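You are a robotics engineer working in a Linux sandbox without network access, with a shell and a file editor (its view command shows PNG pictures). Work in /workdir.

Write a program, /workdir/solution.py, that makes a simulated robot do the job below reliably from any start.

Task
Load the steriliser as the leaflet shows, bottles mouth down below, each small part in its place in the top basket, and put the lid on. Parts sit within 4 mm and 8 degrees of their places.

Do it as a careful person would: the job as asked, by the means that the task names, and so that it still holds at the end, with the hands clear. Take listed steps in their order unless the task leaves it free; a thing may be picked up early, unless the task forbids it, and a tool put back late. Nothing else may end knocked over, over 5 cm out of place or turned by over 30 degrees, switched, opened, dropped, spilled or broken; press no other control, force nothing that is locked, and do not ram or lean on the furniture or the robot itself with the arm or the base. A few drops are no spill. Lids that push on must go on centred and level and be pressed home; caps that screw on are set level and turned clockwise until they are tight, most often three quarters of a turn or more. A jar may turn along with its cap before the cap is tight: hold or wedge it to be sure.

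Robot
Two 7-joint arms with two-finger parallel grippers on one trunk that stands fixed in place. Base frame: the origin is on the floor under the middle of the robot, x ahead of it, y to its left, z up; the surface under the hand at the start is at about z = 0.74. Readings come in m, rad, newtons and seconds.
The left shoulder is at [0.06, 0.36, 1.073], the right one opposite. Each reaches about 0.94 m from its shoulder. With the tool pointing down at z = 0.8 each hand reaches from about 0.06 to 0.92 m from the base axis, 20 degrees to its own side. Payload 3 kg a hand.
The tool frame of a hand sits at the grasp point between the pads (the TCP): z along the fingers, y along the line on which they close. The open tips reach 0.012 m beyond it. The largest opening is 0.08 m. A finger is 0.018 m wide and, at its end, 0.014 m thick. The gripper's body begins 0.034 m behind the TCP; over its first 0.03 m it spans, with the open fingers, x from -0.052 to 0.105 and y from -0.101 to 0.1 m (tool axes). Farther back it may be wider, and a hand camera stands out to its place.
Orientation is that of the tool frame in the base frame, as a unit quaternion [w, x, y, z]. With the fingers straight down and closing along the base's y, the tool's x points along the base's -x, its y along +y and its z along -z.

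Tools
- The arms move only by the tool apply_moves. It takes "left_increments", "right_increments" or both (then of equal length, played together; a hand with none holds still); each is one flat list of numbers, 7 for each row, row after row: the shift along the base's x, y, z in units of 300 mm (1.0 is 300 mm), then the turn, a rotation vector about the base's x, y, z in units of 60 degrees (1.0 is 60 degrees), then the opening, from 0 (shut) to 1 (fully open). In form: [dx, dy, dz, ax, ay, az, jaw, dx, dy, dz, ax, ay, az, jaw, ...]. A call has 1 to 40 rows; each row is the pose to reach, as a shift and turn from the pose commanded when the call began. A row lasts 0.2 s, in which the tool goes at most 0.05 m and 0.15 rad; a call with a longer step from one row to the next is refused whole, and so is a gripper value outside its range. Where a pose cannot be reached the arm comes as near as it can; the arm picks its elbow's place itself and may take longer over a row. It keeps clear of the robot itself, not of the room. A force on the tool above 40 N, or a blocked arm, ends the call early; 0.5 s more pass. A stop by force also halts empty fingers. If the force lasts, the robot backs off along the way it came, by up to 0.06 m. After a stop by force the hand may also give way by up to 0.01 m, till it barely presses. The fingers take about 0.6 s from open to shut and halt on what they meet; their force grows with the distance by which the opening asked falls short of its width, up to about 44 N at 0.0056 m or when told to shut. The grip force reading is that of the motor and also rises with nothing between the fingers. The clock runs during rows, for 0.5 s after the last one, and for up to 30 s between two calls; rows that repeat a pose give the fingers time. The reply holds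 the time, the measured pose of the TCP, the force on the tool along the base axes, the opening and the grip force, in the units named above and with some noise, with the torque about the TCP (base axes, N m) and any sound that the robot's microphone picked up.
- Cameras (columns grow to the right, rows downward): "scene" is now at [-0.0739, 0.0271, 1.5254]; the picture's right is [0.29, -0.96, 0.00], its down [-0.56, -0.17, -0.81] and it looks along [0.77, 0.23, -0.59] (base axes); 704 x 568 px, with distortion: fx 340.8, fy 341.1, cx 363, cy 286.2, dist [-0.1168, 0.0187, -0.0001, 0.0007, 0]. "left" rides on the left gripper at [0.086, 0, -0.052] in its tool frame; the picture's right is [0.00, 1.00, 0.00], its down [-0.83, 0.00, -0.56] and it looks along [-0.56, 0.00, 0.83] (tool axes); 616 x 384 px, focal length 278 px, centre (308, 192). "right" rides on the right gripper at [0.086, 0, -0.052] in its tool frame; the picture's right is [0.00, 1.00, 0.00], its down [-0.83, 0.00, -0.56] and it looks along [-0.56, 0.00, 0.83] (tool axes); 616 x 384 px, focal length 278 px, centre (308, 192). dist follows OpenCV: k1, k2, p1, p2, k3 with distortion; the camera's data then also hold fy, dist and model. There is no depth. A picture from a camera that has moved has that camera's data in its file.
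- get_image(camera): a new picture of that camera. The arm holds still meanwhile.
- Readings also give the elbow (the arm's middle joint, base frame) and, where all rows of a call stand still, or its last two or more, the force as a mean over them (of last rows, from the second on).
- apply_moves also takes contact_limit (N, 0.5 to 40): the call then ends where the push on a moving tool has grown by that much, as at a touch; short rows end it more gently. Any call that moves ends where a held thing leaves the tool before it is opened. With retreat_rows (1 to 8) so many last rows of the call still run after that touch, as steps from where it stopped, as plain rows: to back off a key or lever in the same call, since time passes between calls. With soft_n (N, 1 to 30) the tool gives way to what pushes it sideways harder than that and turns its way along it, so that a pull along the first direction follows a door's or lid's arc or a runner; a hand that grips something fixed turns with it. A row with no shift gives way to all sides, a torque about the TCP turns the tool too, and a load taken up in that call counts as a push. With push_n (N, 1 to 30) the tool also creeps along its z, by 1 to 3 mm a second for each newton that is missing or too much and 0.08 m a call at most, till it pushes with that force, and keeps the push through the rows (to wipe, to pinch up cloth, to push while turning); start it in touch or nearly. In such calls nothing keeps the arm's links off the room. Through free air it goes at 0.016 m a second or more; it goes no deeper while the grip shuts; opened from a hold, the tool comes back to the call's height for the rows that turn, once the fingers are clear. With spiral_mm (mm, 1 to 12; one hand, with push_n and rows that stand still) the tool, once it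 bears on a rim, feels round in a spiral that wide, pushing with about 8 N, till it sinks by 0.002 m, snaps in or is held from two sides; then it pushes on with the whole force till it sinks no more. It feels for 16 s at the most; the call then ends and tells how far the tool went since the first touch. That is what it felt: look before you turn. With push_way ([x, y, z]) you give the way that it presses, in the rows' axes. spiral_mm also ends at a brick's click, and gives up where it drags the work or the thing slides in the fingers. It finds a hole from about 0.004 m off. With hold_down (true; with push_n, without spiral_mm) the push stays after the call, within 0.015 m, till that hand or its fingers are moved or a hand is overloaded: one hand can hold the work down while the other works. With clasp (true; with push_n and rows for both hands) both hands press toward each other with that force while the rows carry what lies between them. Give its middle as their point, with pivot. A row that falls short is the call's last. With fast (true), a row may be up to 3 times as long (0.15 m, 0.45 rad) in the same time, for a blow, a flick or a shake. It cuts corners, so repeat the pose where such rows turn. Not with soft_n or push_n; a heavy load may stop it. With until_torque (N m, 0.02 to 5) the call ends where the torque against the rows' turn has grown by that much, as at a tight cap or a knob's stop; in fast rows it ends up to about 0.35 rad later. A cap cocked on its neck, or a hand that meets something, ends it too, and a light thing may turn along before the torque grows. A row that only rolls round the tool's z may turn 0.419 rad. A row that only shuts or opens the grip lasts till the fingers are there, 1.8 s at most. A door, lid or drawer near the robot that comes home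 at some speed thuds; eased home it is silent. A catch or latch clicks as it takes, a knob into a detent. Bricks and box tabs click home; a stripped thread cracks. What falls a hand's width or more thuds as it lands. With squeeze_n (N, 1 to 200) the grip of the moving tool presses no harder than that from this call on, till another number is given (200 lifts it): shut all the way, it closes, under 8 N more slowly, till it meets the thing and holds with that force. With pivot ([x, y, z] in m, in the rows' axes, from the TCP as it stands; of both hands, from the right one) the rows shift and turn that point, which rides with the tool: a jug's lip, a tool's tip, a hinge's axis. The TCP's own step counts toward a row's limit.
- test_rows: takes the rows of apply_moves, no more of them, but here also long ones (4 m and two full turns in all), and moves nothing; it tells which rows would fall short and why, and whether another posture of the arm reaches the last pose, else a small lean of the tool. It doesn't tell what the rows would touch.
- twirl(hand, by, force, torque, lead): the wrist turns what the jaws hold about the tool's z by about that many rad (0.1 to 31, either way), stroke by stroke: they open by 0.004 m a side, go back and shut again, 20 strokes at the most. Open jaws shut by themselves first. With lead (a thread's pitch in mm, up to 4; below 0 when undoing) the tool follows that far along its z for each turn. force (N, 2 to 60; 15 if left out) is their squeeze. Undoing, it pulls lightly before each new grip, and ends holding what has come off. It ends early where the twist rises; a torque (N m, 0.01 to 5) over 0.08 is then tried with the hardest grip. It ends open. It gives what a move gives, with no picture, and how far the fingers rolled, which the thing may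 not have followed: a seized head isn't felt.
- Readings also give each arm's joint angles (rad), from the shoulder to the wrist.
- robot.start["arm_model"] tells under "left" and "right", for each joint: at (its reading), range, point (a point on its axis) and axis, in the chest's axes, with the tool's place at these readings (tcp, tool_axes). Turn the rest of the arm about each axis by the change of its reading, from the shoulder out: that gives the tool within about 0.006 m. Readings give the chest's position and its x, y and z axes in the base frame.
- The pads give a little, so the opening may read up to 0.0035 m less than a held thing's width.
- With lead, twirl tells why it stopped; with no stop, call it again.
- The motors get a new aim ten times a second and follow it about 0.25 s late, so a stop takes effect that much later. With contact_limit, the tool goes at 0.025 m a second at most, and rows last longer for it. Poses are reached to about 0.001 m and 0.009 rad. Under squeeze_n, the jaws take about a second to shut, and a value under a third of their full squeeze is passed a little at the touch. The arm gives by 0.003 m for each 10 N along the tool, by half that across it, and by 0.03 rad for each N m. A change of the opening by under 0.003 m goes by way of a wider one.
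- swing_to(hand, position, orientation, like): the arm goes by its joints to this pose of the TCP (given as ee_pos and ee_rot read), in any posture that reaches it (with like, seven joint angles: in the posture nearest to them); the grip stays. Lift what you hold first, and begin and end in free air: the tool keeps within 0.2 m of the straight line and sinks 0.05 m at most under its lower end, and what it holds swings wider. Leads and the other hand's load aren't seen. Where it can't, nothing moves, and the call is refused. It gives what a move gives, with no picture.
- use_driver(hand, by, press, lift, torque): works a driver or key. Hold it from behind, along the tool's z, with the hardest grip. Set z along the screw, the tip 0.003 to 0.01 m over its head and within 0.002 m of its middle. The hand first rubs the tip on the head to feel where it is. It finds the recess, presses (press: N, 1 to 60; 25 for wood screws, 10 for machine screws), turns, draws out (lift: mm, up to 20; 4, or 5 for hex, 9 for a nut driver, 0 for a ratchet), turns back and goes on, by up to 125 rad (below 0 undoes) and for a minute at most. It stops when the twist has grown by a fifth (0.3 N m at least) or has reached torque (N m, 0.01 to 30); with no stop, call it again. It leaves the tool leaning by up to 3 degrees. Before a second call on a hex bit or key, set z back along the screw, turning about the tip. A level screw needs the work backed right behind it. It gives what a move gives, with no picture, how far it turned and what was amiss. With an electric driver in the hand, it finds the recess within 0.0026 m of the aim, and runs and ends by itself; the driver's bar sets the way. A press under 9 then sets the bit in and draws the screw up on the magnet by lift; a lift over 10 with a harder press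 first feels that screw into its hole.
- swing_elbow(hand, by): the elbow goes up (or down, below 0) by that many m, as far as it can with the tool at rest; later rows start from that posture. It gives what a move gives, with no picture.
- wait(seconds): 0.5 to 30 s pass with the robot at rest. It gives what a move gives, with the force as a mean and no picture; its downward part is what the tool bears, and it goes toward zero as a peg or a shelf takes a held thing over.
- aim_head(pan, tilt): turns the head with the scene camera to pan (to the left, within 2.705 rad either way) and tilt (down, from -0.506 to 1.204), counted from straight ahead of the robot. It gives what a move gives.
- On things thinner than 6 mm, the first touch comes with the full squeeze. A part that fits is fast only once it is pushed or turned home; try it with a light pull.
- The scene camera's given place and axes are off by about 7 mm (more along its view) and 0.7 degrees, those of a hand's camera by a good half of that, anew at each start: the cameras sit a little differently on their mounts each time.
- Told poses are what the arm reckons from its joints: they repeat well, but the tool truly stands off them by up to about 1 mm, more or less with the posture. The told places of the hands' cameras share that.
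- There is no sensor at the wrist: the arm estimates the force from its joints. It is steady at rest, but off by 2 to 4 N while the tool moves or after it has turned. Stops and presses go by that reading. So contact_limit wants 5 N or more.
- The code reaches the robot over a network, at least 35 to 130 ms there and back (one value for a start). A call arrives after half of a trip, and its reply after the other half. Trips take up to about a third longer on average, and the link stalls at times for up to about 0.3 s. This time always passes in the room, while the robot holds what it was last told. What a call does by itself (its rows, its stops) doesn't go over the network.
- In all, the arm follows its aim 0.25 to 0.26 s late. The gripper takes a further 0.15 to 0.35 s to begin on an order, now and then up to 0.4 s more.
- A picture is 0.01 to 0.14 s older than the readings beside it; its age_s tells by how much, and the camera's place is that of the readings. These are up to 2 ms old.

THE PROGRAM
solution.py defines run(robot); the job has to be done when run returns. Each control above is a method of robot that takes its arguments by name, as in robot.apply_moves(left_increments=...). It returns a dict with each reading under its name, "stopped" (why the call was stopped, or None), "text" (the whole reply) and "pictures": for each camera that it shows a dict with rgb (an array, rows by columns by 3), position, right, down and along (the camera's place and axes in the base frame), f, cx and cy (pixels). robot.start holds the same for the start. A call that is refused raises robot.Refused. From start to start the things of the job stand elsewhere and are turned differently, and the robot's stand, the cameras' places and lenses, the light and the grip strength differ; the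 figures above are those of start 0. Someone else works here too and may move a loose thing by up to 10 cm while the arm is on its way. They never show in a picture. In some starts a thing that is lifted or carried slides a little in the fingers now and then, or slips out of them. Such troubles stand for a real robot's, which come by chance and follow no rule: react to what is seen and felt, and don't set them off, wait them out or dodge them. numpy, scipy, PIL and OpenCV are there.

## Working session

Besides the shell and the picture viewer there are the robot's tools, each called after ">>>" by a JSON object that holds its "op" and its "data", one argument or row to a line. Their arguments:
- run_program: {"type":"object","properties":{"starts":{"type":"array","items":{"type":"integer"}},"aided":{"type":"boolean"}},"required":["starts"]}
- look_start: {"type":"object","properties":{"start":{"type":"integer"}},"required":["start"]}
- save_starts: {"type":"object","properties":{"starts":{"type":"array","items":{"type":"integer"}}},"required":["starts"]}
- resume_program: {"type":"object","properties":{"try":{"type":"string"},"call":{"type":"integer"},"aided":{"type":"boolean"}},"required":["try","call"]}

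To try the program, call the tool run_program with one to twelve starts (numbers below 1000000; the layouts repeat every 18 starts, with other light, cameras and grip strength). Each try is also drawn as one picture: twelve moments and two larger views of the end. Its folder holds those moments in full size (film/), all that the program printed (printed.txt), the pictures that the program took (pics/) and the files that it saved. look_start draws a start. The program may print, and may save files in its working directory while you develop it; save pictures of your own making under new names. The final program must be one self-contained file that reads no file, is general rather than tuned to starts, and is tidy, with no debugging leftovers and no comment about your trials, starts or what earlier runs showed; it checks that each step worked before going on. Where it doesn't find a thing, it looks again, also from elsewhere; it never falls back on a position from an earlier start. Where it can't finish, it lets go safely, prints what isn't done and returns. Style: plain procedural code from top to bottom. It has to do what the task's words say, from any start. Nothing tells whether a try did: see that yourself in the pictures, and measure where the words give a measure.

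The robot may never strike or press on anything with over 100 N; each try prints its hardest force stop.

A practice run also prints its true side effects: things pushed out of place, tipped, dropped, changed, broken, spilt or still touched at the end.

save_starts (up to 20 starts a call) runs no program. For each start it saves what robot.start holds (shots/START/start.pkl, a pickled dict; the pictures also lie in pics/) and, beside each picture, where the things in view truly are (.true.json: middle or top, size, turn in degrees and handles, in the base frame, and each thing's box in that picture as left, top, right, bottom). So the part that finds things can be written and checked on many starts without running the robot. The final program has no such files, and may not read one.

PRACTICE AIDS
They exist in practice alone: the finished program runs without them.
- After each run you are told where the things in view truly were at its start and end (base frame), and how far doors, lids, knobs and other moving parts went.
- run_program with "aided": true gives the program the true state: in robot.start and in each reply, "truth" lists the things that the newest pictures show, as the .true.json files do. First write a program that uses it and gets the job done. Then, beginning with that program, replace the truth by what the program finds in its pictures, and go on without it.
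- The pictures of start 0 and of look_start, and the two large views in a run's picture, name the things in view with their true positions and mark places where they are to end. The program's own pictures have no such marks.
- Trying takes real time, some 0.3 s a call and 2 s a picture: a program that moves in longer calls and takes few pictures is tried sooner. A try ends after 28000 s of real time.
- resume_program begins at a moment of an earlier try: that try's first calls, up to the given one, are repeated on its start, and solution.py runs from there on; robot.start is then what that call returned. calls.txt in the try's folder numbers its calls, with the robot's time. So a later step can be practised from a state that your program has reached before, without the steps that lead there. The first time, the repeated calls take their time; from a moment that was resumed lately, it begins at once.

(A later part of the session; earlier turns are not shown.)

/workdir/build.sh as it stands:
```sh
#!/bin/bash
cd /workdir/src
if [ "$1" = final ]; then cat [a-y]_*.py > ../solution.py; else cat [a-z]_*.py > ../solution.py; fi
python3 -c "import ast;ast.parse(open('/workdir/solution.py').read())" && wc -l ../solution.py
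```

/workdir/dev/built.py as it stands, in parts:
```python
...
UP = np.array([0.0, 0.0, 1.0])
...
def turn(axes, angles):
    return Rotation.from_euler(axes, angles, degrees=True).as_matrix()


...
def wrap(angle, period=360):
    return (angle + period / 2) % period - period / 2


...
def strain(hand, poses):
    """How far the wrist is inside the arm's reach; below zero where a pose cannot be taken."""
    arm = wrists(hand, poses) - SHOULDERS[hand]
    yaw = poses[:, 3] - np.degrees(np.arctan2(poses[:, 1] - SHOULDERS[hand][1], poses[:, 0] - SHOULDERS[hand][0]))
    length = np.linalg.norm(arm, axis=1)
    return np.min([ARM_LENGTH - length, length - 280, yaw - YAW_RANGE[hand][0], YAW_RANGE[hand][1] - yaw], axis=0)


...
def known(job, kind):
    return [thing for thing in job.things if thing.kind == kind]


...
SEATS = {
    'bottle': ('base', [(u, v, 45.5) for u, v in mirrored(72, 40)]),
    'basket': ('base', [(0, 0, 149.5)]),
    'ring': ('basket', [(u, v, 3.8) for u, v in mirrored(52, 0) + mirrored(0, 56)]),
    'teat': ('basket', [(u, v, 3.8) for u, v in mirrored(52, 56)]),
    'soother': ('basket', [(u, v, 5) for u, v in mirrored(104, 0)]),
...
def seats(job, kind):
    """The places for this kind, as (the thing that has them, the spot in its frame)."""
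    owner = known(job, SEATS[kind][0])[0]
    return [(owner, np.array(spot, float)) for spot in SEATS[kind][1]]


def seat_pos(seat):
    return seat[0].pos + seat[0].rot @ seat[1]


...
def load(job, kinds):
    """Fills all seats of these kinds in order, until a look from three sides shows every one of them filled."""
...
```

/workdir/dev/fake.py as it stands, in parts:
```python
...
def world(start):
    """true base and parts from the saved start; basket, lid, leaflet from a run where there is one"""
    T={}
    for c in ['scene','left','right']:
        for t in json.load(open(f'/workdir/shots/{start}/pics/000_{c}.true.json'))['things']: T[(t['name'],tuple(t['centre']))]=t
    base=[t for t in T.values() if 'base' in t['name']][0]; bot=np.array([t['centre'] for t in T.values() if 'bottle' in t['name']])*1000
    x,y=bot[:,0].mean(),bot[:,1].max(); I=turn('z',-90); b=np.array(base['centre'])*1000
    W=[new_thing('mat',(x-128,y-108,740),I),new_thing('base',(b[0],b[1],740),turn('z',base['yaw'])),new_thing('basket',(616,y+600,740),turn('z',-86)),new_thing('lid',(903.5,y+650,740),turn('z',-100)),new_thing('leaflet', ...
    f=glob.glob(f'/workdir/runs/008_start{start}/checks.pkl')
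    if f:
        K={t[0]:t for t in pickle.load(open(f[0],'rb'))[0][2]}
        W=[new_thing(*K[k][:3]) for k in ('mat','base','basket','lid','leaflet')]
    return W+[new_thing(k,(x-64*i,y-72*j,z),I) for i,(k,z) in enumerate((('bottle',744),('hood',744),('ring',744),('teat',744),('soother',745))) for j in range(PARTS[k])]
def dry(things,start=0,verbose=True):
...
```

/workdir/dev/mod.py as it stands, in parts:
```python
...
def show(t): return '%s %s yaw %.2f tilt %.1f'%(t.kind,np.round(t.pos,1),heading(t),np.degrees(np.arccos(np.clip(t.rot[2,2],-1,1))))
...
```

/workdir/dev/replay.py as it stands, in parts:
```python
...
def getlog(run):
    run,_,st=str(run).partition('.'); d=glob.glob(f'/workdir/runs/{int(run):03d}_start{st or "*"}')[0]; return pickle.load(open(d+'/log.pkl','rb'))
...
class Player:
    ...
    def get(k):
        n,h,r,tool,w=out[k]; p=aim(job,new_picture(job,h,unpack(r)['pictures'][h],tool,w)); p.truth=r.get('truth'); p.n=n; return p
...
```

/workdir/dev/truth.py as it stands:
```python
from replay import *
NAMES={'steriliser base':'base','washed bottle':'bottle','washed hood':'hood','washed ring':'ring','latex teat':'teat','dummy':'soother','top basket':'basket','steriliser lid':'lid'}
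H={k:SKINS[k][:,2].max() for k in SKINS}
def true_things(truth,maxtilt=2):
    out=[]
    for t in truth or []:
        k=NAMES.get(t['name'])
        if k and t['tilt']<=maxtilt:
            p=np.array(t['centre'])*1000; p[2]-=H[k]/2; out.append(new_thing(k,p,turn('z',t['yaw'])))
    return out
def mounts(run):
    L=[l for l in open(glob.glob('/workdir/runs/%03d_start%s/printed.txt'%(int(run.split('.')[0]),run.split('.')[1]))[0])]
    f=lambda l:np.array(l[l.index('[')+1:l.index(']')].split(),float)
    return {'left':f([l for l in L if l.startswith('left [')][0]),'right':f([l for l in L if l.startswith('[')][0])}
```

```bash
cd /workdir/dev && (timeout 570 python3 fake.py 2,3,4,5,6,7,8,9 > /tmp/f1.txt 2>&1 &) ; sleep 2; timeout 560 python3 fake.py 10,11,12,13,14,15,16,17 > /tmp/f2.txt 2>&1; sleep 15; cat /tmp/f1.txt /tmp/f2.txt | grep -v '^The ster' | sed -E 's/\|(ri|bo|baL|so) [0-9]+ t[0-9.]+\+0\/(-?5|0|-10|-15)\b//g'
```

```text
Looking again: a lid cannot be seated as it is held
Stopped, as there is no room to set a thing down. Not in place: lid
2 rows 1400 calls 160 cpu 56 bo 65 t75+0/-25 d4|ri 23 t2.5+3/5 d4|te 95 t22+0/40 d1|te 29 t4.5+0/10 d3|te 33 t4.5+2/5 d5|te 19 t4.5+0/0|so 52 t31.5+0/-35|ho 114 t10+6/50 d14|ho 69 t10+4/25 d14|ho 44 t10+4/0 d14|ho 43 t10+4/0 d14|liL 46 t42+0/35
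3 rows 1382 calls 162 cpu 57 bo 2 t75+0/0|te 11 t4.5+0/0|te 14 t4.5+0/0|te 10 t4.5+0/0|te 14 t4.5+0/0|ho 47 t10+4/-5 d13|ho 40 t10+4/0 d14|ho 40 t10+4/0 d14|ho 40 t10+4/0 d14|liL 50 t42+0/35
4 rows 1392 calls 162 cpu 54 bo 2 t75+0/0 d4|te 12 t4.5+0/0|te 14 t4.5+0/0|te 11 t4.5+0/0|te 15 t4.5+0/0|ho 52 t10+3/-10 d14|ho 41 t10+4/0 d14|ho 41 t10+4/0 d14|ho 42 t10+4/0 d14|liL 45 t42+0/-30
5 rows 1407 calls 163 cpu 54 bo 23 t75+0/-15|bo 15 t75+0/10|bo 11 t75+0/10|bo 19 t75+0/15|te 45 t4.5+0/-10 d4|te 20 t4.5+0/0 d5|te 16 t4.5+0/0 d2|te 14 t4.5+0/0|ho 78 t10+0/-25 d16|ho 47 t10+4/-5 d14|ho 40 t10+4/0 d14|ho 44 t10+4/0 d14|liL 45 t42+0/35
6 rows 1391 calls 162 cpu 57 bo 23 t75+0/-15|ri 19 t2.5+4/5|te 48 t4.5+0/-10 d4|te 15 t4.5+0/0 d8|te 18 t4.5+0/5|te 19 t4.5+0/0 d2|ho 76 t10+4/-25 d14|ho 41 t10+4/0 d14|ho 44 t10+4/0 d14|ho 41 t10+4/0 d14|liL 46 t42+0/35
Looking again: a lid cannot be seated as it is held
Stopped, as there is no room to set a thing down. Not in place: lid
7 rows 1332 calls 159 cpu 62 bo 9 t75+0/-5|te 12 t4.5+0/0|te 18 t4.5+0/0 d2|te 15 t4.5+0/0 d2|te 14 t4.5+0/0|ho 57 t10+2/-15 d14|ho 41 t10+4/0 d14|ho 41 t10+4/0 d14|ho 41 t10+4/0 d14|liL 46 t42+0/35
8 rows 1397 calls 162 cpu 54 bo 11 t75+0/-5|ri 22 t2.5+4/5 d4|te 16 t4.5+0/0|te 14 t4.5+0/0|te 10 t4.5+0/0|te 15 t4.5+0/0|ho 56 t10+2/-15 d14|ho 40 t10+4/0 d14|ho 40 t10+4/0 d14|ho 40 t10+4/0 d14|liL 44 t42+0/30
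9 rows 1441 calls 163 cpu 59 bo 17 t75+0/-10|ri 16 t2.5+3/5|te 36 t4.5+0/-10 d4|te 14 t4.5+0/0|te 19 t4.5+0/0|te 14 t4.5+0/0|ho 70 t10+4/-20 d14|ho 41 t10+4/0 d14|ho 41 t10+4/0 d14|ho 41 t10+4/0 d14|liL 42 t42+0/30
10 rows 1458 calls 163 cpu 57 bo 31 t75+0/-15|te 58 t4.5+2/15 d7|te 15 t4.5+0/0|te 16 t4.5+0/5 d4|te 15 t4.5+0/0|so 29 t31.5+0/-20|ho 82 t10+4/30 d14|ho 54 t10+4/10 d14|ho 43 t10+4/0 d14|ho 40 t10+4/0 d14|liL 68 t42+0/40
11 rows 1442 calls 163 cpu 54 bo 50 t75+0/-25 d4|ri 20 t2.5+3/5|te 79 t22+0/-20 d1|te 29 t4.5+0/-5 d5|te 20 t4.5+0/0 d5|te 7 t4.5+0/0|so 44 t31.5+0/-30|ho 90 t10+0/35 d16|ho 64 t10+4/20 d14|ho 44 t10+4/0 d14|ho 40 t10+4/0 d14|liL 74 t42+0/40
Looking again: a lid cannot be seated as it is held
Stopped, as there is no room to set a thing down. Not in place: lid
12 rows 1321 calls 157 cpu 61 bo 16 t75+0/-10|te 34 t4.5+0/-10 d4|te 14 t4.5+0/0|te 14 t4.5+0/0|te 15 t4.5+0/0|ho 69 t10+4/-20 d14|ho 41 t10+4/0 d14|ho 41 t10+4/0 d14|ho 41 t10+4/0 d14|liL 54 t42+0/-35
Looking again: a lid cannot be seated as it is held
Stopped, as there is no room to set a thing down. Not in place: lid
13 rows 1375 calls 159 cpu 62 bo 33 t75+0/-15|ri 22 t2.5+3/-5|te 49 t4.5+0/-20|te 13 t4.5+0/0|te 10 t4.5+0/0|te 15 t4.5+0/0|so 35 t31.5+0/-20|ho 82 t10+0/35 d13|ho 58 t10+4/15 d14|ho 43 t10+4/0 d14|ho 43 t10+4/0 d14|liL 46 t42+0/35
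14 rows 1393 calls 162 cpu 57 bo 2 t75+0/0 d4 d4|te 15 t4.5+0/0|te 14 t4.5+0/0|te 10 t4.5+0/0|te 15 t4.5+0/0|ho 49 t10+4/-5 d14|ho 44 t10+4/0 d14|ho 40 t10+4/0 d14|ho 40 t10+4/0 d14|liL 48 t42+0/35
15 rows 1398 calls 162 cpu 54 bo 2 t75+0/0|ri 16 t2.5+3/5|te 11 t4.5+0/0|te 14 t4.5+0/0|te 10 t4.5+0/0|te 14 t4.5+0/0|ho 42 t10+4/0 d14|ho 40 t10+4/0 d14|ho 40 t10+4/0 d14|ho 40 t10+4/0 d14|liL 44 t42+0/35
16 rows 1378 calls 162 cpu 55 bo 2 t75+0/0|ri 16 t2.5+3/5|te 11 t4.5+0/0|te 14 t4.5+0/0|te 11 t4.5+0/0|te 15 t4.5+0/0|ho 44 t10+4/0 d14|ho 41 t10+4/0 d14|ho 41 t10+4/0 d14|ho 41 t10+4/0 d14|liL 46 t42+0/35
Looking again: a lid cannot be seated as it is held
Stopped, as there is no room to set a thing down. Not in place: lid
17 rows 1391 calls 158 cpu 55 bo 23 t75+0/-15|bo 21 t75+0/15|te 58 t4.5+1/15 d6|te 47 t22+0/0|te 12 t4.5+0/0|te 19 t4.5+0/0 d2|ho 69 t10+4/-20 d14|ho 59 t10+4/-5 d14|ho 42 t10+4/0 d14|ho 40 t10+4/0 d14|liL 47 t42+0/35
```

```bash
cd /workdir/dev && cat > t16.py <<'EOF'
from fake import *
s=int(sys.argv[1]); W=world(s)
# jump to the lid step
job0=SimpleNamespace(things=W)
for k in SEATS:
    if k!='lid':
        for t,seat in zip(known(job0,k),seats(job0,k)): t.pos=seat_pos(seat); t.rot=seat[0].rot; t.on=seat[0]
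rt=built.route; ps=built.plan_seating
def route(job,hand,goal,opening):
    r=rt(job,hand,goal,opening)
    if job.held[hand] is not None: print('route',job.pose[hand].round(),goal.round(),r is not None, strain(hand,np.array([job.pose[hand],goal])).round())
    return r
def plan_seating(job,hand,seat):
    r=ps(job,hand,seat); print('seating',r); return r
built.route=route; built.plan_seating=plan_seating
print([show(t) for t in W[:5]])
dry(W,s)
EOF
python3 t16.py 2 2>&1 | cut -c1-260; python3 t16.py 7 2>&1 | cut -c1-260; grep -h -i ' lid\|^lid' ../runs/007_start*/printed.txt | cut -c1-160
```

```text
['mat [ 729.5 -265.   740. ] yaw -90.00 tilt 0.0', 'base [680. 123. 740.] yaw -107.00 tilt 0.0', 'basket [680.  123.  889.5] yaw -107.00 tilt 0.0', 'lid [903.5 493.  740. ] yaw -100.00 tilt 0.0', 'leaflet [870. 153. 743.] yaw -90.00 tilt 61.0']
seating (array([ 676.83212064,  121.65531499,  970.58243644, -157.        ,
         35.        ]), np.int64(0))
route [ 901.  491.  797. -150.   35.] [ 677.  122. 1012. -157.   35.] False [25. 59.]
seating (array([ 676.83212064,  121.65531499,  970.58243644, -157.        ,
         35.        ]), np.int64(0))
route [ 901.  491.  797. -150.   35.] [ 677.  122. 1012. -157.   35.] False [25. 59.]
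seating (array([ 676.83212064,  121.65531499,  970.58243644, -157.        ,
         35.        ]), np.int64(0))
route [ 901.  491.  797. -150.   35.] [ 677.  122. 1012. -157.   35.] False [25. 59.]
seating (array([ 676.83212064,  121.65531499,  970.58243644, -157.        ,
         35.        ]), np.int64(0))
route [ 901.  491.  797. -150.   35.] [ 677.  122. 1012. -157.   35.] False [25. 59.]
Looking again: a lid cannot be seated as it is held
route [ 901.  491.  797. -150.   35.] [ 432. -149.  849. -150.   40.] False [25. 99.]
route [ 901.  491.  797. -150.   35.] [ 432. -269.  849. -150.   40.] False [25. 51.]
route [ 901.  491.  797. -150.   35.] [440. 332. 837. -90.  35.] False [25. 45.]
route [ 901.  491.  797. -150.   35.] [402. -25. 928.   0. -10.] False [25. 52.]
route [ 901.  491.  797. -150.   35.] [406.  95. 922.   0.  -5.] False [25. 57.]
Stopped, as there is no room to set a thing down. Not in place: lid
2 rows 351 calls 22 cpu 5 liL 46 t42+0/35
['mat [ 703.5 -316.   740. ] yaw -90.00 tilt 0.0', 'base [612.  62. 740.] yaw -106.00 tilt 0.0', 'basket [612.   62.  889.5] yaw -106.00 tilt 0.0', 'lid [903.5 442.  740. ] yaw -100.00 tilt 0.0', 'leaflet [802.  92. 743.] yaw -90.00 tilt 61.0']
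seating (array([ 608.66076741,   61.16743581,  970.58243644, -166.        ,
         35.        ]), np.int64(0))
route [ 900.  441.  797. -160.   35.] [ 609.   61. 1012. -166.   35.] False [30. 58.]
seating (array([ 608.66076741,   61.16743581,  970.58243644, -166.        ,
         35.        ]), np.int64(0))
route [ 900.  441.  797. -160.   35.] [ 609.   61. 1012. -166.   35.] False [30. 58.]
seating (array([ 608.66076741,   61.16743581,  970.58243644, -166.        ,
         35.        ]), np.int64(0))
route [ 900.  441.  797. -160.   35.] [ 609.   61. 1012. -166.   35.] False [30. 58.]
seating (array([ 608.66076741,   61.16743581,  970.58243644, -166.        ,
         35.        ]), np.int64(0))
route [ 900.  441.  797. -160.   35.] [ 609.   61. 1012. -166.   35.] False [30. 58.]
Looking again: a lid cannot be seated as it is held
route [ 900.  441.  797. -160.   35.] [ 414. -185.  872.  -90.   20.] False [30. 82.]
route [ 900.  441.  797. -160.   35.] [ 400. -316.  859. -180.   45.] False [30. 78.]
route [ 900.  441.  797. -160.   35.] [417. 284. 837.   0.  35.] False [30. 88.]
route [ 900.  441.  797. -160.   35.] [375. -98. 930.  30. -20.] False [30. 15.]
route [ 900.  441.  797. -160.   35.] [366.  44. 933.   0. -25.] False [30. 20.]
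Stopped, as there is no room to set a thing down. Not in place: lid
7 rows 356 calls 23 cpu 5 liL 46 t42+0/35
lid search 0.72 [912. 544. 740.] -102
lid [905. 545. 740.] [ 0.  0. 24.] cost 50 tip 42 yaw -160>-135 tilt 35
   track lid 0.63 493 [-0.5  0.   0.8] lean 0.1 turn 0.5
   track lid 0.48 480 [-2.2  1.  -0.6] lean 2.0 turn -0.1
lid search 0.72 [912. 520. 740.] -84
lid search 0.74 [928. 512. 740.] -102
lid search 0.72 [888. 472. 740.] -96
lid [890. 469. 740.] [ 0.  0. 24.] cost 42 tip 42 yaw 0>-7 tilt -30
   track lid 0.56 355 [ 0.6  1.5 -1. ] lean 0.2 turn 0.2
   track lid 0.67 324 [-0.7  0.3  0.5] lean 0.2 turn 0.5
```

```bash
cd /workdir/dev && sed -i 's/(903.5,y+650,740)/(903.5,max(y+650,b[1]+425),740)/' fake.py && for s in 2 7 12 13 17; do python3 t16.py $s 2>&1 | tail -2 | cut -c1-200; done; cd /workdir && ./build.sh
```

```text
The steriliser is loaded and its lid is on.
2 rows 407 calls 26 cpu 2 liL 52 t42+0/35
The steriliser is loaded and its lid is on.
7 rows 413 calls 26 cpu 2 liL 46 t42+0/35
The steriliser is loaded and its lid is on.
12 rows 412 calls 26 cpu 2 liL 48 t42+0/35
The steriliser is loaded and its lid is on.
13 rows 410 calls 26 cpu 2 liL 48 t42+0/35
The steriliser is loaded and its lid is on.
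17 rows 418 calls 26 cpu 2 liL 47 t42+0/35
1454 ../solution.py
```

>>> {"op": "run_program", "data": {
  "starts": [0,2],
  "aided": true
}}

```text
start 0: the program ran to its end; ended at 608 s after 256 calls; force stops 0; side effects: none; picture: runs/011_start0/film.png
truly, at the start (base frame, m): steriliser base middle [0.606, 0.108, 0.818], turned -77.0 degrees; washed bottle middle [0.828, -0.112, 0.794], turned -90.0 degrees; washed hood middle [0.764, -0.112, 0.765], turned -90.0 degrees; washed ring middle [0.7, -0.112, 0.754], turned -90.0 degrees; latex teat middle [0.636, -0.112, 0.763], turned -90.0 degrees; washed bottle middle [0.828, -0.184, 0.794], turned -90.0 degrees; washed hood middle [0.764, -0.184, 0.765], turned -90.0 degrees; washed ring middle [0.7, -0.184, 0.754], turned -90.0 degrees; latex teat middle [0.636, -0.184, 0.763], turned -90.0 degrees; washed bottle middle [0.828, -0.256, 0.794], turned -90.0 degrees; washed hood middle [0.764, -0.256, 0.765], turned -90.0 degrees; washed ring middle [0.7, -0.256, 0.754], turned -90.0 degrees; latex teat middle [0.636, -0.256, 0.763], turned -90.0 degrees; washed bottle middle [0.828, -0.328, 0.794], turned -90.0 degrees; washed hood middle [0.764, -0.328, 0.765], turned -90.0 degrees; washed ring middle [0.7, -0.328, 0.754], turned -90.0 degrees
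truly, at the end (base frame, m): steriliser base middle [0.606, 0.108, 0.818], turned -77.0 degrees; washed bottle middle [0.583, 0.027, 0.836], turned -96.0 degrees; washed hood middle [0.683, 0.018, 0.915], turned -104.0 degrees; washed ring middle [0.551, 0.095, 0.904], turned -58.0 degrees; latex teat middle [0.564, 0.045, 0.913], turned -107.0 degrees; washed bottle middle [0.551, 0.169, 0.836], turned -87.0 degrees; washed hood middle [0.528, 0.197, 0.915], turned -84.0 degrees; washed ring middle [0.594, 0.159, 0.904], turned -66.0 degrees; latex teat middle [0.649, 0.171, 0.913], turned -97.0 degrees; washed bottle middle [0.661, 0.047, 0.836], turned -87.0 degrees; washed hood middle [0.574, -0.006, 0.915], turned -92.0 degrees; washed ring middle [0.661, 0.12, 0.904], turned -113.0 degrees; latex teat middle [0.672, 0.069, 0.913], turned -72.0 degrees; washed hood middle [0.636, 0.221, 0.915], turned -97.0 degrees; washed ring middle [0.618, 0.058, 0.904], turned -77.0 degrees; latex teat middle [0.539, 0.146, 0.913], turned -87.0 degrees

start 2: the program ran to its end; ended at 652 s after 273 calls; force stops 0; side effects: none; picture: runs/011_start2/film.png
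truly, at the start (base frame, m): steriliser base middle [0.68, 0.123, 0.818], turned -107.0 degrees; washed bottle middle [0.857, -0.157, 0.794], turned -90.0 degrees; washed hood middle [0.793, -0.158, 0.765], turned -90.0 degrees; washed ring middle [0.729, -0.158, 0.754], turned -90.0 degrees; latex teat middle [0.665, -0.158, 0.763], turned -90.0 degrees; washed bottle middle [0.857, -0.229, 0.794], turned -90.0 degrees; washed hood middle [0.793, -0.23, 0.765], turned -90.0 degrees; washed ring middle [0.729, -0.23, 0.754], turned -90.0 degrees; latex teat middle [0.665, -0.23, 0.763], turned -90.0 degrees; washed bottle middle [0.858, -0.301, 0.794], turned -90.0 degrees; washed hood middle [0.794, -0.302, 0.765], turned -90.0 degrees; washed ring middle [0.73, -0.302, 0.754], turned -90.0 degrees; latex teat middle [0.666, -0.302, 0.763], turned -90.0 degrees; washed bottle middle [0.858, -0.373, 0.794], turned -90.0 degrees; washed hood middle [0.794, -0.374, 0.765], turned -90.0 degrees; washed ring middle [0.73, -0.374, 0.754], turned -90.0 degrees
truly, at the end (base frame, m): steriliser base middle [0.68, 0.123, 0.818], turned -107.0 degrees; washed hood middle [0.703, 0.006, 0.915], turned -95.0 degrees; washed ring middle [0.628, 0.139, 0.904], turned -45.0 degrees; latex teat middle [0.641, 0.187, 0.913], turned -55.0 degrees; washed hood middle [0.597, 0.039, 0.915], turned -85.0 degrees; washed ring middle [0.696, 0.173, 0.904], turned -45.0 degrees; latex teat middle [0.719, 0.056, 0.913], turned -65.0 degrees; washed bottle middle [0.698, 0.042, 0.836], turned -88.0 degrees; washed hood middle [0.656, 0.237, 0.915], turned -45.0 degrees; washed ring middle [0.735, 0.106, 0.904], turned -95.0 degrees; latex teat middle [0.748, 0.157, 0.913], turned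 -84.0 degrees; washed hood middle [0.765, 0.207, 0.915], turned -24.0 degrees; washed ring middle [0.666, 0.074, 0.904], turned -85.0 degrees; latex teat middle [0.613, 0.089, 0.913], turned -105.0 degrees; dummy middle [0.71, 0.223, 0.916], turned -15.0 degrees; dummy middle [0.65, 0.023, 0.916], turned -15.0 degrees
```

```bash
cd /workdir && cut -c1-170 runs/011_start0/printed.txt | grep -v '^ *$'
```

```text
FIND mat found 0.71 [ 698.6 -228.8  740. ] lean 0 head -90 cpu 2
FIND base found 0.84 [605.6 104.  740. ] lean 0 head -77 cpu 6
FIND basket found 0.87 [617.4 486.  740. ] lean 0 head -87 cpu 9
FIND lid found 0.73 [907.3 540.  740. ] lean 0 head -101 cpu 3
left [ 3.39  1.76 -1.87  0.32  0.05 -0.16]
[ 3.83 -1.29  2.68 -0.11  0.19 -0.03]
survey cpu 35 [('mat', [698.7, -221.0, 740.0], -90), ('base', [605.3, 107.7, 740.0], -77), ('basket', [616.3, 489.9, 740.0], -86), ('lid', [904.4, 544.5, 740.0], -100), (
bottle right [ 828. -328.  744.] lean 0 [-72.  40.] cost 9 tip 75+0 yaw 30 tilt -5 w 48 cpu 0.6
   track1 bottle 0.87 [-0.6  0.1  0. ] [-0. -0. -0.]
   in hand bottle 0.68 [-0.2 -0.6  0. ] [ 0.2  0.  -0. ]
   track1 base 0.83 [ 0.8 -0.5  0. ] [ 0.   0.  -0.1]
   let go [-0.3  0.4  0.7] drop 0 yaw 33 tilt -5
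   track1 bottle 0.73 [-0.2  0.5  0.1] [-0.1 -0.  -0. ]
bottle right [ 828. -256.  744.] lean 0 [72. 40.] cost 5 tip 75+0 yaw 40 tilt 0 w 48 cpu 0.6
   track1 bottle 0.87 [-0.5 -0.2  0.2] [ 0.  -0.1  0. ]
   in hand bottle 0.71 [-0.1 -0.2  0. ] [0.1 0.  0. ]
   track1 base 0.82 [-0.5 -0.   0. ] [0.  0.  0.2]
   let go [-0.2 -0.   0.9] drop 0 yaw 43 tilt 0
   track1 bottle 0.68 [-0.2  0.5  0.6] [ 0. -0.  0.]
bottle right [ 828. -184.  744.] lean 0 [-72. -40.] cost 8 tip 75+0 yaw 30 tilt -5 w 48 cpu 0.4
   track1 bottle 0.87 [-0.4  0.1  0.1] [ 0. -0.  0.]
   in hand bottle 0.67 [0.3 0.2 0.3] [-0.   0.1  0. ]
   track1 base 0.81 [0.1 0.2 0. ] [ 0.   0.  -0.1]
   let go [0.6 0.2 0.4] drop 0 yaw 33 tilt -5
   track1 bottle 0.81 [ 0.1 -0.2  0.5] [-0.  -0.4 -0. ]
bottle right [ 828. -112.  744.] lean 0 [ 72. -40.] cost 17 tip 75+0 yaw 20 tilt -10 w 48 cpu 0.4
   track1 bottle 0.85 [-0.5 -0.2  0.1] [ 0.  -0.1 -0. ]
   in hand bottle 0.71 [-0.2 -0.1  0.4] [ 0.3  0.1 -0. ]
   track1 base 0.82 [-0.2 -0.2  0. ] [0. 0. 0.]
   let go [ 0.1 -0.4  0.7] drop 0 yaw 13 tilt -10
   track1 bottle 0.70 [ 3.6  1.8 -0.2] [ 1.1 -2.4 -0. ]
   track3 base 0.90 [ 1.  -1.1  0. ] [ 0.   0.  -0.1]
   track3 bottle 0.83 [ 1.1 -0.3 -0.5] [-0.1 -0.6  0. ]
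   track3 bottle 0.81 [ 0.8  0.3 -0.6] [ 0.2 -0.7 -0. ]
   track3 bottle 0.79 [-0.1 -0.  -0.9] [-0.4  0.4 -0. ]
   track3 bottle 0.84 [-3.5 -2.1  0.5] [-1.5  2.3 -0. ]
LOOK [606. 107. 860.] cpu 1 bo 0.8/-0.3/0.7 bo 0.7/0.0/0.8 bo 0.7/-0.3/0.5 bo 0.8/0.2/0.4
basket left [616. 490. 740.] lean 0 [0. 0.] cost 1 tip 34+0 yaw 40 tilt 0 w 21 cpu 0.5
   track1 basket 0.84 [-0.3  1.  -0.4] [0.  0.  0.1]
   in hand basket 0.79 [-0.1 -1.1 -0.5] [ 0.2  0.1 -0. ]
   let go [ 0.3  0.5 -0.1] drop 0 yaw 49 tilt 0
   track1 basket 0.81 [-0.  -0.3  0.2] [-0.   0.1  0.1]
   track3 basket 0.86 [-0.5 -0.5  0.2] [-0.1 -0.1 -0.1]
LOOK [607. 106. 860.] cpu 1 ba 0.5/0.4/0.1 bo 0.8/-0.3/0.7 bo 0.7/0.0/0.8 bo 0.7/-0.3/0.5 bo 0.8/0.2/0.4
ring right [ 700. -256.  744.] lean 0 [ 0. 56.] cost 10 tip 2.5+0 yaw 0 tilt 0 w 42 cpu 0.7
   track1 ring 0.82 [-0.4  0.3  0.4] [ 0.  -0.1 -0. ]
   in hand ring 0.77 [ 0.3 -0.3 -0.2] [ 0.1 -1.5  0. ]
   track1 basket 0.81 [-0.7  0.8  0.4] [ 0.  -0.   0.1]
   let go [-0.2  0.   0.6] drop 1 yaw -17 tilt 2
   track1 ring 0.86 [ 1.1 -0.1  0.2] [-0.7 -1.1  0. ]
ring right [ 700. -184.  744.] lean 0 [-52.   0.] cost 6 tip 2.5+0 yaw 50 tilt 0 w 42 cpu 0.5
   track1 ring 0.81 [-0.1  0.2  0.2] [ 0.  -0.1 -0. ]
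   in hand ring 0.69 [ 0.3  0.3 -0.2] [ 0.4 -1.6  0. ]
   track1 basket 0.83 [-0.1  0.2 -0.4] [0.  0.1 0. ]
   let go [-0.3  0.5  0.8] drop 0 yaw 73 tilt 2
   track1 ring 0.81 [0.4 0.5 0.2] [ 0.8 -0.5  0. ]
ring right [ 700. -328.  744.] lean 0 [52.  0.] cost 12 tip 2.5+0 yaw 60 tilt 0 w 42 cpu 0.4
   track1 ring 0.81 [-0.2 -0.   0.2] [ 0.1 -0.   0. ]
   in hand ring 0.69 [-0.2 -0.2 -0.4] [ 0.3 -1.5 -0. ]
   track1 basket 0.81 [-0.  -0.1  0.3] [ 0.1 -0.   0. ]
   let go [0.6 0.2 0.5] drop 0 yaw 73 tilt 1
   track1 ring 0.79 [-0.4  0.7  0.1] [ 0.6 -0.3 -0. ]
ring right [ 700. -112.  744.] lean 0 [  0. -56.] cost 26 tip 2.5+0 yaw 130 tilt 0 w 42 cpu 0.3
   track1 ring 0.81 [ 0.8 -0.4  0.3] [ 0.1  0.  -0. ]
   in hand ring 0.77 [ 0.2  0.1 -0.5] [ 0.3 -1.3  0. ]
   track1 basket 0.81 [ 0.5  0.  -0.2] [-0.1 -0.1 -0. ]
   let go [0.  0.2 0.9] drop 0 yaw 163 tilt 1
   track1 ring 0.86 [-0.9 -0.1  0.2] [ 0.1  1.1 -0. ]
teat right [ 635. -184.  744.] lean 0 [-52.  56.] cost 28 tip 4.5+0 yaw 70 tilt -5 w 23 cpu 1.6
   track1 teat 0.84 [ 0.2 -0.2 -0.2] [0. 0. 0.]
   in hand teat 0.73 [ 0.4  0.3 -0.4] [-0.6  1.8  0.1]
   track1 basket 0.81 [-0.5 -0.1 -0. ] [ 0. -0. -0.]
   let go [ 0.4  0.  -2. ] drop 0 yaw 63 tilt -7
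   track1 teat 0.82 [-0.4 -0.5 -0.2] [-1.8  1.3 -0. ]
teat right [ 636. -256.  744.] lean 0 [52. 56.] cost 18 tip 4.5+0 yaw 140 tilt 0 w 23 cpu 1.2
   track1 teat 0.87 [ 0.7 -0.  -0.5] [ 0.  0. -0.]
   in hand teat 0.78 [-2.6  0.1  1.4] [-0.1  3.  -0. ]
   track1 basket 0.79 [ 0.5 -0.1  0.3] [-0.1  0.  -0. ]
   let go [0.2 1.1 2.4] drop 0 yaw 153 tilt -3
   track1 teat 0.79 [-0.8 -0.3 -0.7] [0.5 0.6 0. ]
teat right [ 636. -328.  744.] lean 0 [-52. -56.] cost 11 tip 4.5+0 yaw 140 tilt 0 w 23 cpu 0.9
   track1 teat 0.86 [ 0.3  0.3 -0.4] [ 0.1 -0.  -0. ]
   in hand teat 0.63 [ 2.3  0.5 -1. ] [-0.2  3.1  0. ]
   track1 basket 0.86 [ 0.2  0.1 -0.2] [ 0. -0. -0.]
   let go [ 0.6 -0.2  0. ] drop 0 yaw 143 tilt -3
   track1 teat 0.86 [-0.7  0.7  0.1] [-0.7 -0.8 -0. ]
teat right [ 635. -112.  744.] lean 0 [ 52. -56.] cost 15 tip 4.5+0 yaw 80 tilt 0 w 23 cpu 0.6
   track1 teat 0.80 [ 0.2 -0.4  0.2] [0. 0. 0.]
   in hand teat 0.62 [1.3 0.5 0.8] [-0.5  5.9  0.1]
   track1 basket 0.80 [-0.6  0.4 -0.3] [0. 0. 0.]
   let go [-0.1  0.9 -2.4] drop 0 yaw 63 tilt -6
   track1 teat 0.75 [ 0.2 -0.5 -0.1] [-1.2  0.9 -0. ]
soother right [ 571. -184.  744.] lean 0 [-104.    0.] cost 6 tip 31.5+0 yaw 60 tilt 0 w 17 cpu 0.4
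   track1 soother 0.84 [0.  0.3 1.1] [ 0.1 -0.1 -0. ]
   in hand soother 0.76 [-0.1  0.4  0.2] [-0.2  0.3 -0. ]
   track1 basket 0.83 [0.5 0.3 0.4] [ 0. -0. -0.]
   let go [-0.3  0.7 -2.5] drop 0 yaw 73 tilt -0
   track1 soother 0.79 [ 0.1 -0.5 -0.4] [ 0.3 -0.1 -0. ]
soother right [ 571. -112.  744.] lean 0 [104.   0.] cost 2 tip 31.5+0 yaw 60 tilt 0 w 17 cpu 0.4
   track1 soother 0.75 [-0.4 -0.2  0.9] [ 0. -0.  0.]
   in hand soother 0.74 [-0.4  0.4  2.4] [-0.4 -0.5 -0. ]
   track1 basket 0.81 [-0.4 -0.5 -0.1] [ 0.1 -0.   0. ]
   let go [ 0.3 -0.2  4.8] drop 0 yaw 73 tilt 1
   track1 soother 0.76 [ 0.3  0.5 -0.5] [0.3 0.2 0. ]
hood right [ 764. -328.  744.] lean 0 [-104.   56.] cost 59 tip 10+3 yaw 70 tilt -15 w 41 cpu 0.7
   track1 hood 0.92 [-0.5  0.   0.4] [-0.  0. -0.]
   in hand hood 0.83 [-0.3  0.2  0.4] [-0.1 -1.8  0. ]
   track1 basket 0.86 [ 0.2  0.1 -0.1] [-0.1  0.  -0. ]
   let go [-0.6  0.3 12.1] drop 12 yaw 63 tilt -13
   track1 hood 0.89 [-0.3 -1.2  0.5] [-1.1  0.6 -0. ]
hood right [ 764. -112.  744.] lean 0 [104.  56.] cost 41 tip 10+4 yaw 60 tilt 0 w 41 cpu 0.6
   track1 hood 0.94 [-0.7  0.1  0.6] [-0.1 -0.   0. ]
   in hand hood 0.80 [-0.5  0.3  0.7] [-0.1 -1.6  0. ]
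   track1 basket 0.75 [-0.3  0.2  0.1] [ 0.1 -0.1 -0.1]
   let go [-0.3  0.7 14. ] drop 14 yaw 53 tilt 1
   track1 hood 0.87 [-0.9 -1.3  0.2] [-1.   0.9  0. ]
hood right [ 764. -184.  744.] lean 0 [-104.  -56.] cost 40 tip 10+4 yaw 50 tilt 0 w 41 cpu 0.5
   track1 hood 0.94 [-0.2  0.1  0.6] [-0.1  0.   0. ]
   in hand hood 0.83 [0.2 0.2 0.2] [ 0.  -1.4 -0. ]
   track1 basket 0.78 [ 0.5 -0.   0. ] [-0.   0.   0.1]
   let go [-0.4  0.7 14.1] drop 14 yaw 53 tilt 1
   track1 hood 0.87 [0.5 0.2 0.1] [-1.5  1.  -0. ]
hood right [ 764. -256.  744.] lean 0 [104. -56.] cost 40 tip 10+4 yaw 50 tilt 0 w 41 cpu 0.4
   track1 hood 0.93 [-0.4  0.1  0.7] [-0.1  0.  -0. ]
   in hand hood 0.78 [-0.1 -0.6  2.6] [ 0.2 -1.  -0. ]
   track1 basket 0.82 [ 0.1 -0.3 -0.1] [ 0.1 -0.1 -0.1]
   let go [ 0.   0.1 11.5] drop 12 yaw 43 tilt 1
   track1 hood 0.88 [-0.6  0.4  0.2] [-1.1  1.4  0. ]
   track3 basket 0.87 [ 0.5 -0.6 -0.3] [-0.2  0.1 -0. ]
   track3 ring 0.82 [ 0.   0.1 -0.1] [-0.7  0.2 -0. ]
   track3 ring 0.84 [ 0.1 -0.3  0. ] [1.  0.3 0. ]
   track3 ring 0.83 [ 0.2  0.3 -0.2] [ 0.5 -1.1 -0. ]
   track3 ring 0.84 [-0.3  0.1 -0.2] [-0.5  0.4  0. ]
   track3 teat 0.71 [0.5 0.5 0.1] [ 1.4 -1.3  0. ]
   track3 teat 0.74 [ 0.6 -1.   0.6] [-1.  -0.4  0. ]
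   track3 teat 0.72 [ 0.2  0.8 -0.1] [ 1.3 -1.3  0. ]
   track3 teat 0.76 [-0.6  0.4 -0.4] [0.6 0.6 0. ]
   track3 soother 0.83 [1.  0.7 0.2] [ 0.6 -1.9 -0. ]
   track3 soother 0.72 [-1.1 -0.1  0.4] [0.5 1.3 0. ]
   track3 hood 0.89 [ 0.1 -0.1 -0.1] [ 0.3 -1.2  0. ]
   track3 hood 0.87 [-0.4  0.1  0.4] [ 1.1 -0.9  0. ]
   track3 hood 0.81 [ 0.1 -0.5  0. ] [-0.7 -0.9  0. ]
   track3 hood 0.81 [ 0.6  0.1 -0. ] [ 2.4 -2.6 -0. ]
LOOK [607. 106. 860.] cpu 1 ba 0.1/0.3/0.1 bo 0.8/-0.3/0.7 bo 0.7/0.0/0.8 bo 0.7/-0.3/0.5 bo 0.8/0.2/0.4 ri 1.2/0.0/0.2 ri 1.0/0.2/0.8 ri 1.0/0.0/0.5 ri 1.1/-0.0/0.3 te 0
lid left [904. 545. 740.] lean 0 [0. 0.] cost 54 tip 42+0 yaw -160 tilt 35 w 34 cpu 0.3
   track1 lid 0.81 [ 0.1  0.7 -0.1] [-0.   0.1  0.1]
   in hand lid 0.81 [-0.2  1.1 -0.5] [-0.1 -0.2 -0.2]
   track1 basket 0.85 [-0.1  0.3 -0.1] [-0.1 -0.   0.1]
   let go [-0.  -0.6 -1.2] drop 0 yaw -137 tilt 36
   track1 lid 0.75 [-0.3 -0.2 -0.5] [-0.4  0.1  0.4]
   track3 lid 0.79 [-0.8 -0.9  0.4] [ 0.3 -0.2 -0.4]
LOOK [607. 106. 860.] cpu 1 ba 0.4/0.2/0.2 li 1.4/-0.1/0.1 bo 0.8/-0.3/0.7 bo 0.7/0.0/0.8 bo 0.7/-0.3/0.5 bo 0.8/0.2/0.4 ri 1.2/-0.0/0.3 ri 1.0/0.2/0.8 ri 1.0/0.0/0.4 ri 
The steriliser is loaded and its lid is on.
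calls 256 time [607.6] cpu 65
```

View /workdir/runs/011_start0/film.png

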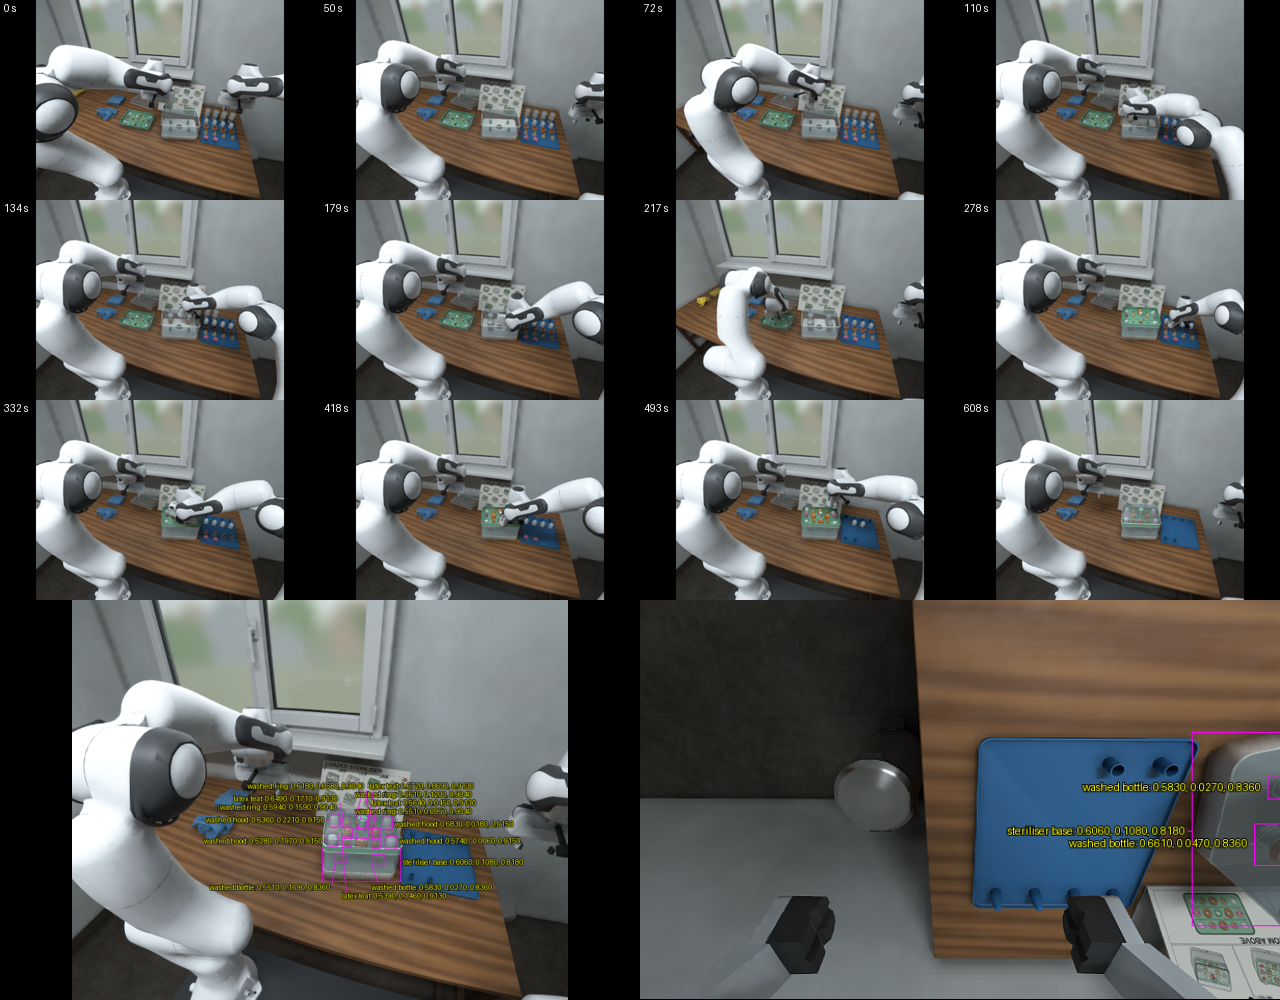

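```bash
cd /workdir/dev && cat > odd.py <<'EOF'
import sys,re,glob,os
from truth import *
def verdict(d):
    """last true pose of everything that is up in the steriliser, against the seats"""
    if not os.path.exists(d+'/log.pkl'): return
    st,log=pickle.load(open(d+'/log.pkl','rb')); seen=[]
    for n,(name,kw,r) in enumerate(log):
        if name=='get_image':
            for t in r.get('truth') or []:
                k=NAMES.get(t['name'])
                if k: seen.append((n+1,k,np.array(t['centre'])*1000,t['tilt'],t['yaw']))
    if not seen: return
    last=lambda k:[s for s in seen if s[1]==k][-1]
    b=last('base'); out=[]
    for k,(own,spots) in SEATS.items():
        o=b; z=740
        if own=='basket':
            z=889.5; o=last('basket') if last('basket')[2][2]>900 and last('basket')[2][2]<921 else b
        row=[]
        for sp in spots:
            p=np.r_[o[2][:2],z]+turn('z',o[4])@sp+UP*H[k]/2
            c=[s for s in seen if s[1]==k and np.linalg.norm(s[2]-p)<20]
            if not c: row.append('?'); continue
            s=c[-1]; e=s[2]-p; bad=np.linalg.norm(e)>3.2 or s[3]>5
            row.append(('!' if bad else '')+'%.1f/%.0f/%.0f'%(np.linalg.norm(e[:2]),e[2],s[3])+('/y%.0f@%d'%(wrap(s[4]-o[4],180),s[0]) if k in('basket','lid') else '/y%.0f'%wrap(s[4]-o[4],180) if k=='soother' else ''))
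        out.append(k[:2]+' '+' '.join(row))
    print('  TRUE',' | '.join(out))
for d in sorted(glob.glob('/workdir/runs/%03d_*'%int(sys.argv[1]))):
    if len(sys.argv)>2 and d.split('start')[-1] not in sys.argv[2].split(','): continue
    print('==',d.split('/')[-1]); head=''; nfind=0
    for l in open(d+'/printed.txt'):
        l=l.rstrip()
        if not l: continue
        v=re.findall(r'\[([^\]]*)\]',l); f=lambda s:max(abs(float(x)) for x in s.split())
        if ' cost ' in l:
            head=l
            if 'lean 0' not in l: print(l[:150]); head=''
            continue
        odd=not l.startswith(('   track','   in hand','   let go','LOOK','left [','[','survey','FIND','The ster'))
        if l.startswith('FIND'): nfind+=1; odd=nfind>4 or 'lost' in l
        if l.startswith(('   in hand','   track')):
            sc=float(re.search(r' (-?\d\.\d\d)',l).group(1)); odd=sc<0.58 or f(v[0])>4 or f(v[1])>7
        if l.startswith('   let go'): odd='drop' not in l or abs(float(v[0].split()[2])-float(l.split('drop')[1].split()[0]))>5
        if l.startswith('LOOK'):
            w=[m for m in re.findall(r'(\w\w) ([\d.]+)/(-?[\d.]+)/([\d.]+)',l) if float(m[1])>2.6 or abs(float(m[2]))>2 or float(m[3])>5]
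            if w: print('LOOK',w)
        if odd:
            if head: print(head[:150]); head=''
            print(l[:190])
    verdict(d)
EOF
python3 odd.py 11
```

```text
== 011_start0
lid left [904. 545. 740.] lean 0 [0. 0.] cost 54 tip 42+0 yaw -160 tilt 35 w 34 cpu 0.3
calls 256 time [607.6] cpu 65Traceback (most recent call last):
  File "/workdir/dev/odd.py", line 50, in <module>
    verdict(d)
    ~~~~~~~^^^
  File "/workdir/dev/odd.py", line 18, in verdict
    z=889.5; o=last('basket') if last('basket')[2][2]>900 and last('basket')[2][2]<921 else b
                                 ~~~~^^^^^^^^^^
  File "/workdir/dev/odd.py", line 13, in <lambda>
    last=lambda k:[s for s in seen if s[1]==k][-1]
                  ~~~~~~~~~~~~~~~~~~~~~~~~~~~~^^^^
IndexError: list index out of range
```

```bash
cd /workdir/dev && python3 - <<'EOF'
from truth import *
import collections
st,log=getlog('11.0'); C=collections.Counter()
for n,(name,kw,r) in enumerate(log):
    if name=='get_image':
        for t in r.get('truth') or []: C[t['name']]+=1
print(C)
for n,(name,kw,r) in enumerate(log):
    if name=='get_image' and (n>235 or 55<n<75): print(n+1,kw,len(r['truth']),collections.Counter(t['name'] for t in r['truth']))
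EOF
```

```text
Counter({'washed bottle': 328, 'washed hood': 328, 'washed ring': 328, 'latex teat': 246, 'steriliser base': 82})
60 {'camera': 'right'} 16 Counter({'washed bottle': 4, 'washed hood': 4, 'washed ring': 4, 'latex teat': 3, 'steriliser base': 1})
64 {'camera': 'right'} 16 Counter({'washed bottle': 4, 'washed hood': 4, 'washed ring': 4, 'latex teat': 3, 'steriliser base': 1})
68 {'camera': 'left'} 16 Counter({'washed bottle': 4, 'washed hood': 4, 'washed ring': 4, 'latex teat': 3, 'steriliser base': 1})
70 {'camera': 'left'} 16 Counter({'washed bottle': 4, 'washed hood': 4, 'washed ring': 4, 'latex teat': 3, 'steriliser base': 1})
72 {'camera': 'left'} 16 Counter({'washed bottle': 4, 'washed hood': 4, 'washed ring': 4, 'latex teat': 3, 'steriliser base': 1})
74 {'camera': 'left'} 16 Counter({'washed bottle': 4, 'washed hood': 4, 'washed ring': 4, 'latex teat': 3, 'steriliser base': 1})
238 {'camera': 'left'} 16 Counter({'washed bottle': 4, 'washed hood': 4, 'washed ring': 4, 'latex teat': 3, 'steriliser base': 1})
241 {'camera': 'left'} 16 Counter({'washed bottle': 4, 'washed hood': 4, 'washed ring': 4, 'latex teat': 3, 'steriliser base': 1})
245 {'camera': 'left'} 16 Counter({'washed bottle': 4, 'washed hood': 4, 'washed ring': 4, 'latex teat': 3, 'steriliser base': 1})
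249 {'camera': 'left'} 16 Counter({'washed bottle': 4, 'washed hood': 4, 'washed ring': 4, 'latex teat': 3, 'steriliser base': 1})
251 {'camera': 'left'} 16 Counter({'washed bottle': 4, 'washed hood': 4, 'washed ring': 4, 'latex teat': 3, 'steriliser base': 1})
253 {'camera': 'left'} 16 Counter({'washed bottle': 4, 'washed hood': 4, 'washed ring': 4, 'latex teat': 3, 'steriliser base': 1})
255 {'camera': 'left'} 16 Counter({'washed bottle': 4, 'washed hood': 4, 'washed ring': 4, 'latex teat': 3, 'steriliser base': 1})
```

```bash
cd /workdir/dev && python3 - <<'EOF'
from truth import *
import collections
st,log=getlog('11.0')
for n in (250,251,252,253,254,255):
    name,kw,r=log[n]; print(n+1,name,[k for k in r if not k.startswith(('left','right'))],list(r.get('pictures') or []),len(r.get('truth') or []))
print(log[254][2]['truth'][1])
for run in '7.0 7.2 7.5 7.7 8.1 8.3 8.4 8.6 8.8 8.9 8.10 8.11 11.2'.split():
    st,log=getlog(run); C=collections.defaultdict(list)
    for n,(name,kw,r) in enumerate(log):
        for t in r.get('truth') or []:
            if t['name'] in('top basket','steriliser lid'): C[t['name']].append(n+1)
    print(run,{k:(v[0],v[-1],len(v)) for k,v in C.items()})
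EOF
python3 -c "
import json
for c in ('scene','left','right'): print(c,[t['name'] for t in json.load(open('/workdir/shots/2/pics/000_%s.true.json'%c))['things']][-5:])"
```

```text
251 get_image ['stopped', 'text', 'taken', 'truth', 'pictures'] ['left'] 16
252 apply_moves ['stopped', 'text', 'time_s', 'chest position', 'chest axes', 'head pan, tilt', 'truth', 'pictures'] [] 16
253 get_image ['stopped', 'text', 'taken', 'truth', 'pictures'] ['left'] 16
254 apply_moves ['stopped', 'text', 'time_s', 'chest position', 'chest axes', 'head pan, tilt', 'truth', 'pictures'] [] 16
255 get_image ['stopped', 'text', 'taken', 'truth', 'pictures'] ['left'] 16
256 apply_moves ['stopped', 'text', 'time_s', 'chest position', 'chest axes', 'head pan, tilt', 'truth', 'pictures'] [] 16
{'name': 'washed bottle', 'centre': [0.583, 0.027, 0.836], 'size': [0.048, 0.048, 0.1], 'yaw': -96.0, 'tilt': 0, 'foot_top_z': [0.786, 0.886]}
7.0 {}
7.2 {}
7.5 {}
7.7 {}
8.1 {}
8.3 {}
8.4 {}
8.6 {}
8.8 {}
8.9 {'top basket': (77, 227, 143)}
8.10 {}
8.11 {}
11.2 {}
scene ['washed ring', 'latex teat', 'washed bottle', 'washed hood', 'washed ring']
left ['washed ring', 'latex teat', 'washed bottle', 'washed hood', 'washed ring']
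right ['washed ring', 'latex teat', 'washed bottle', 'washed hood', 'washed ring']
```

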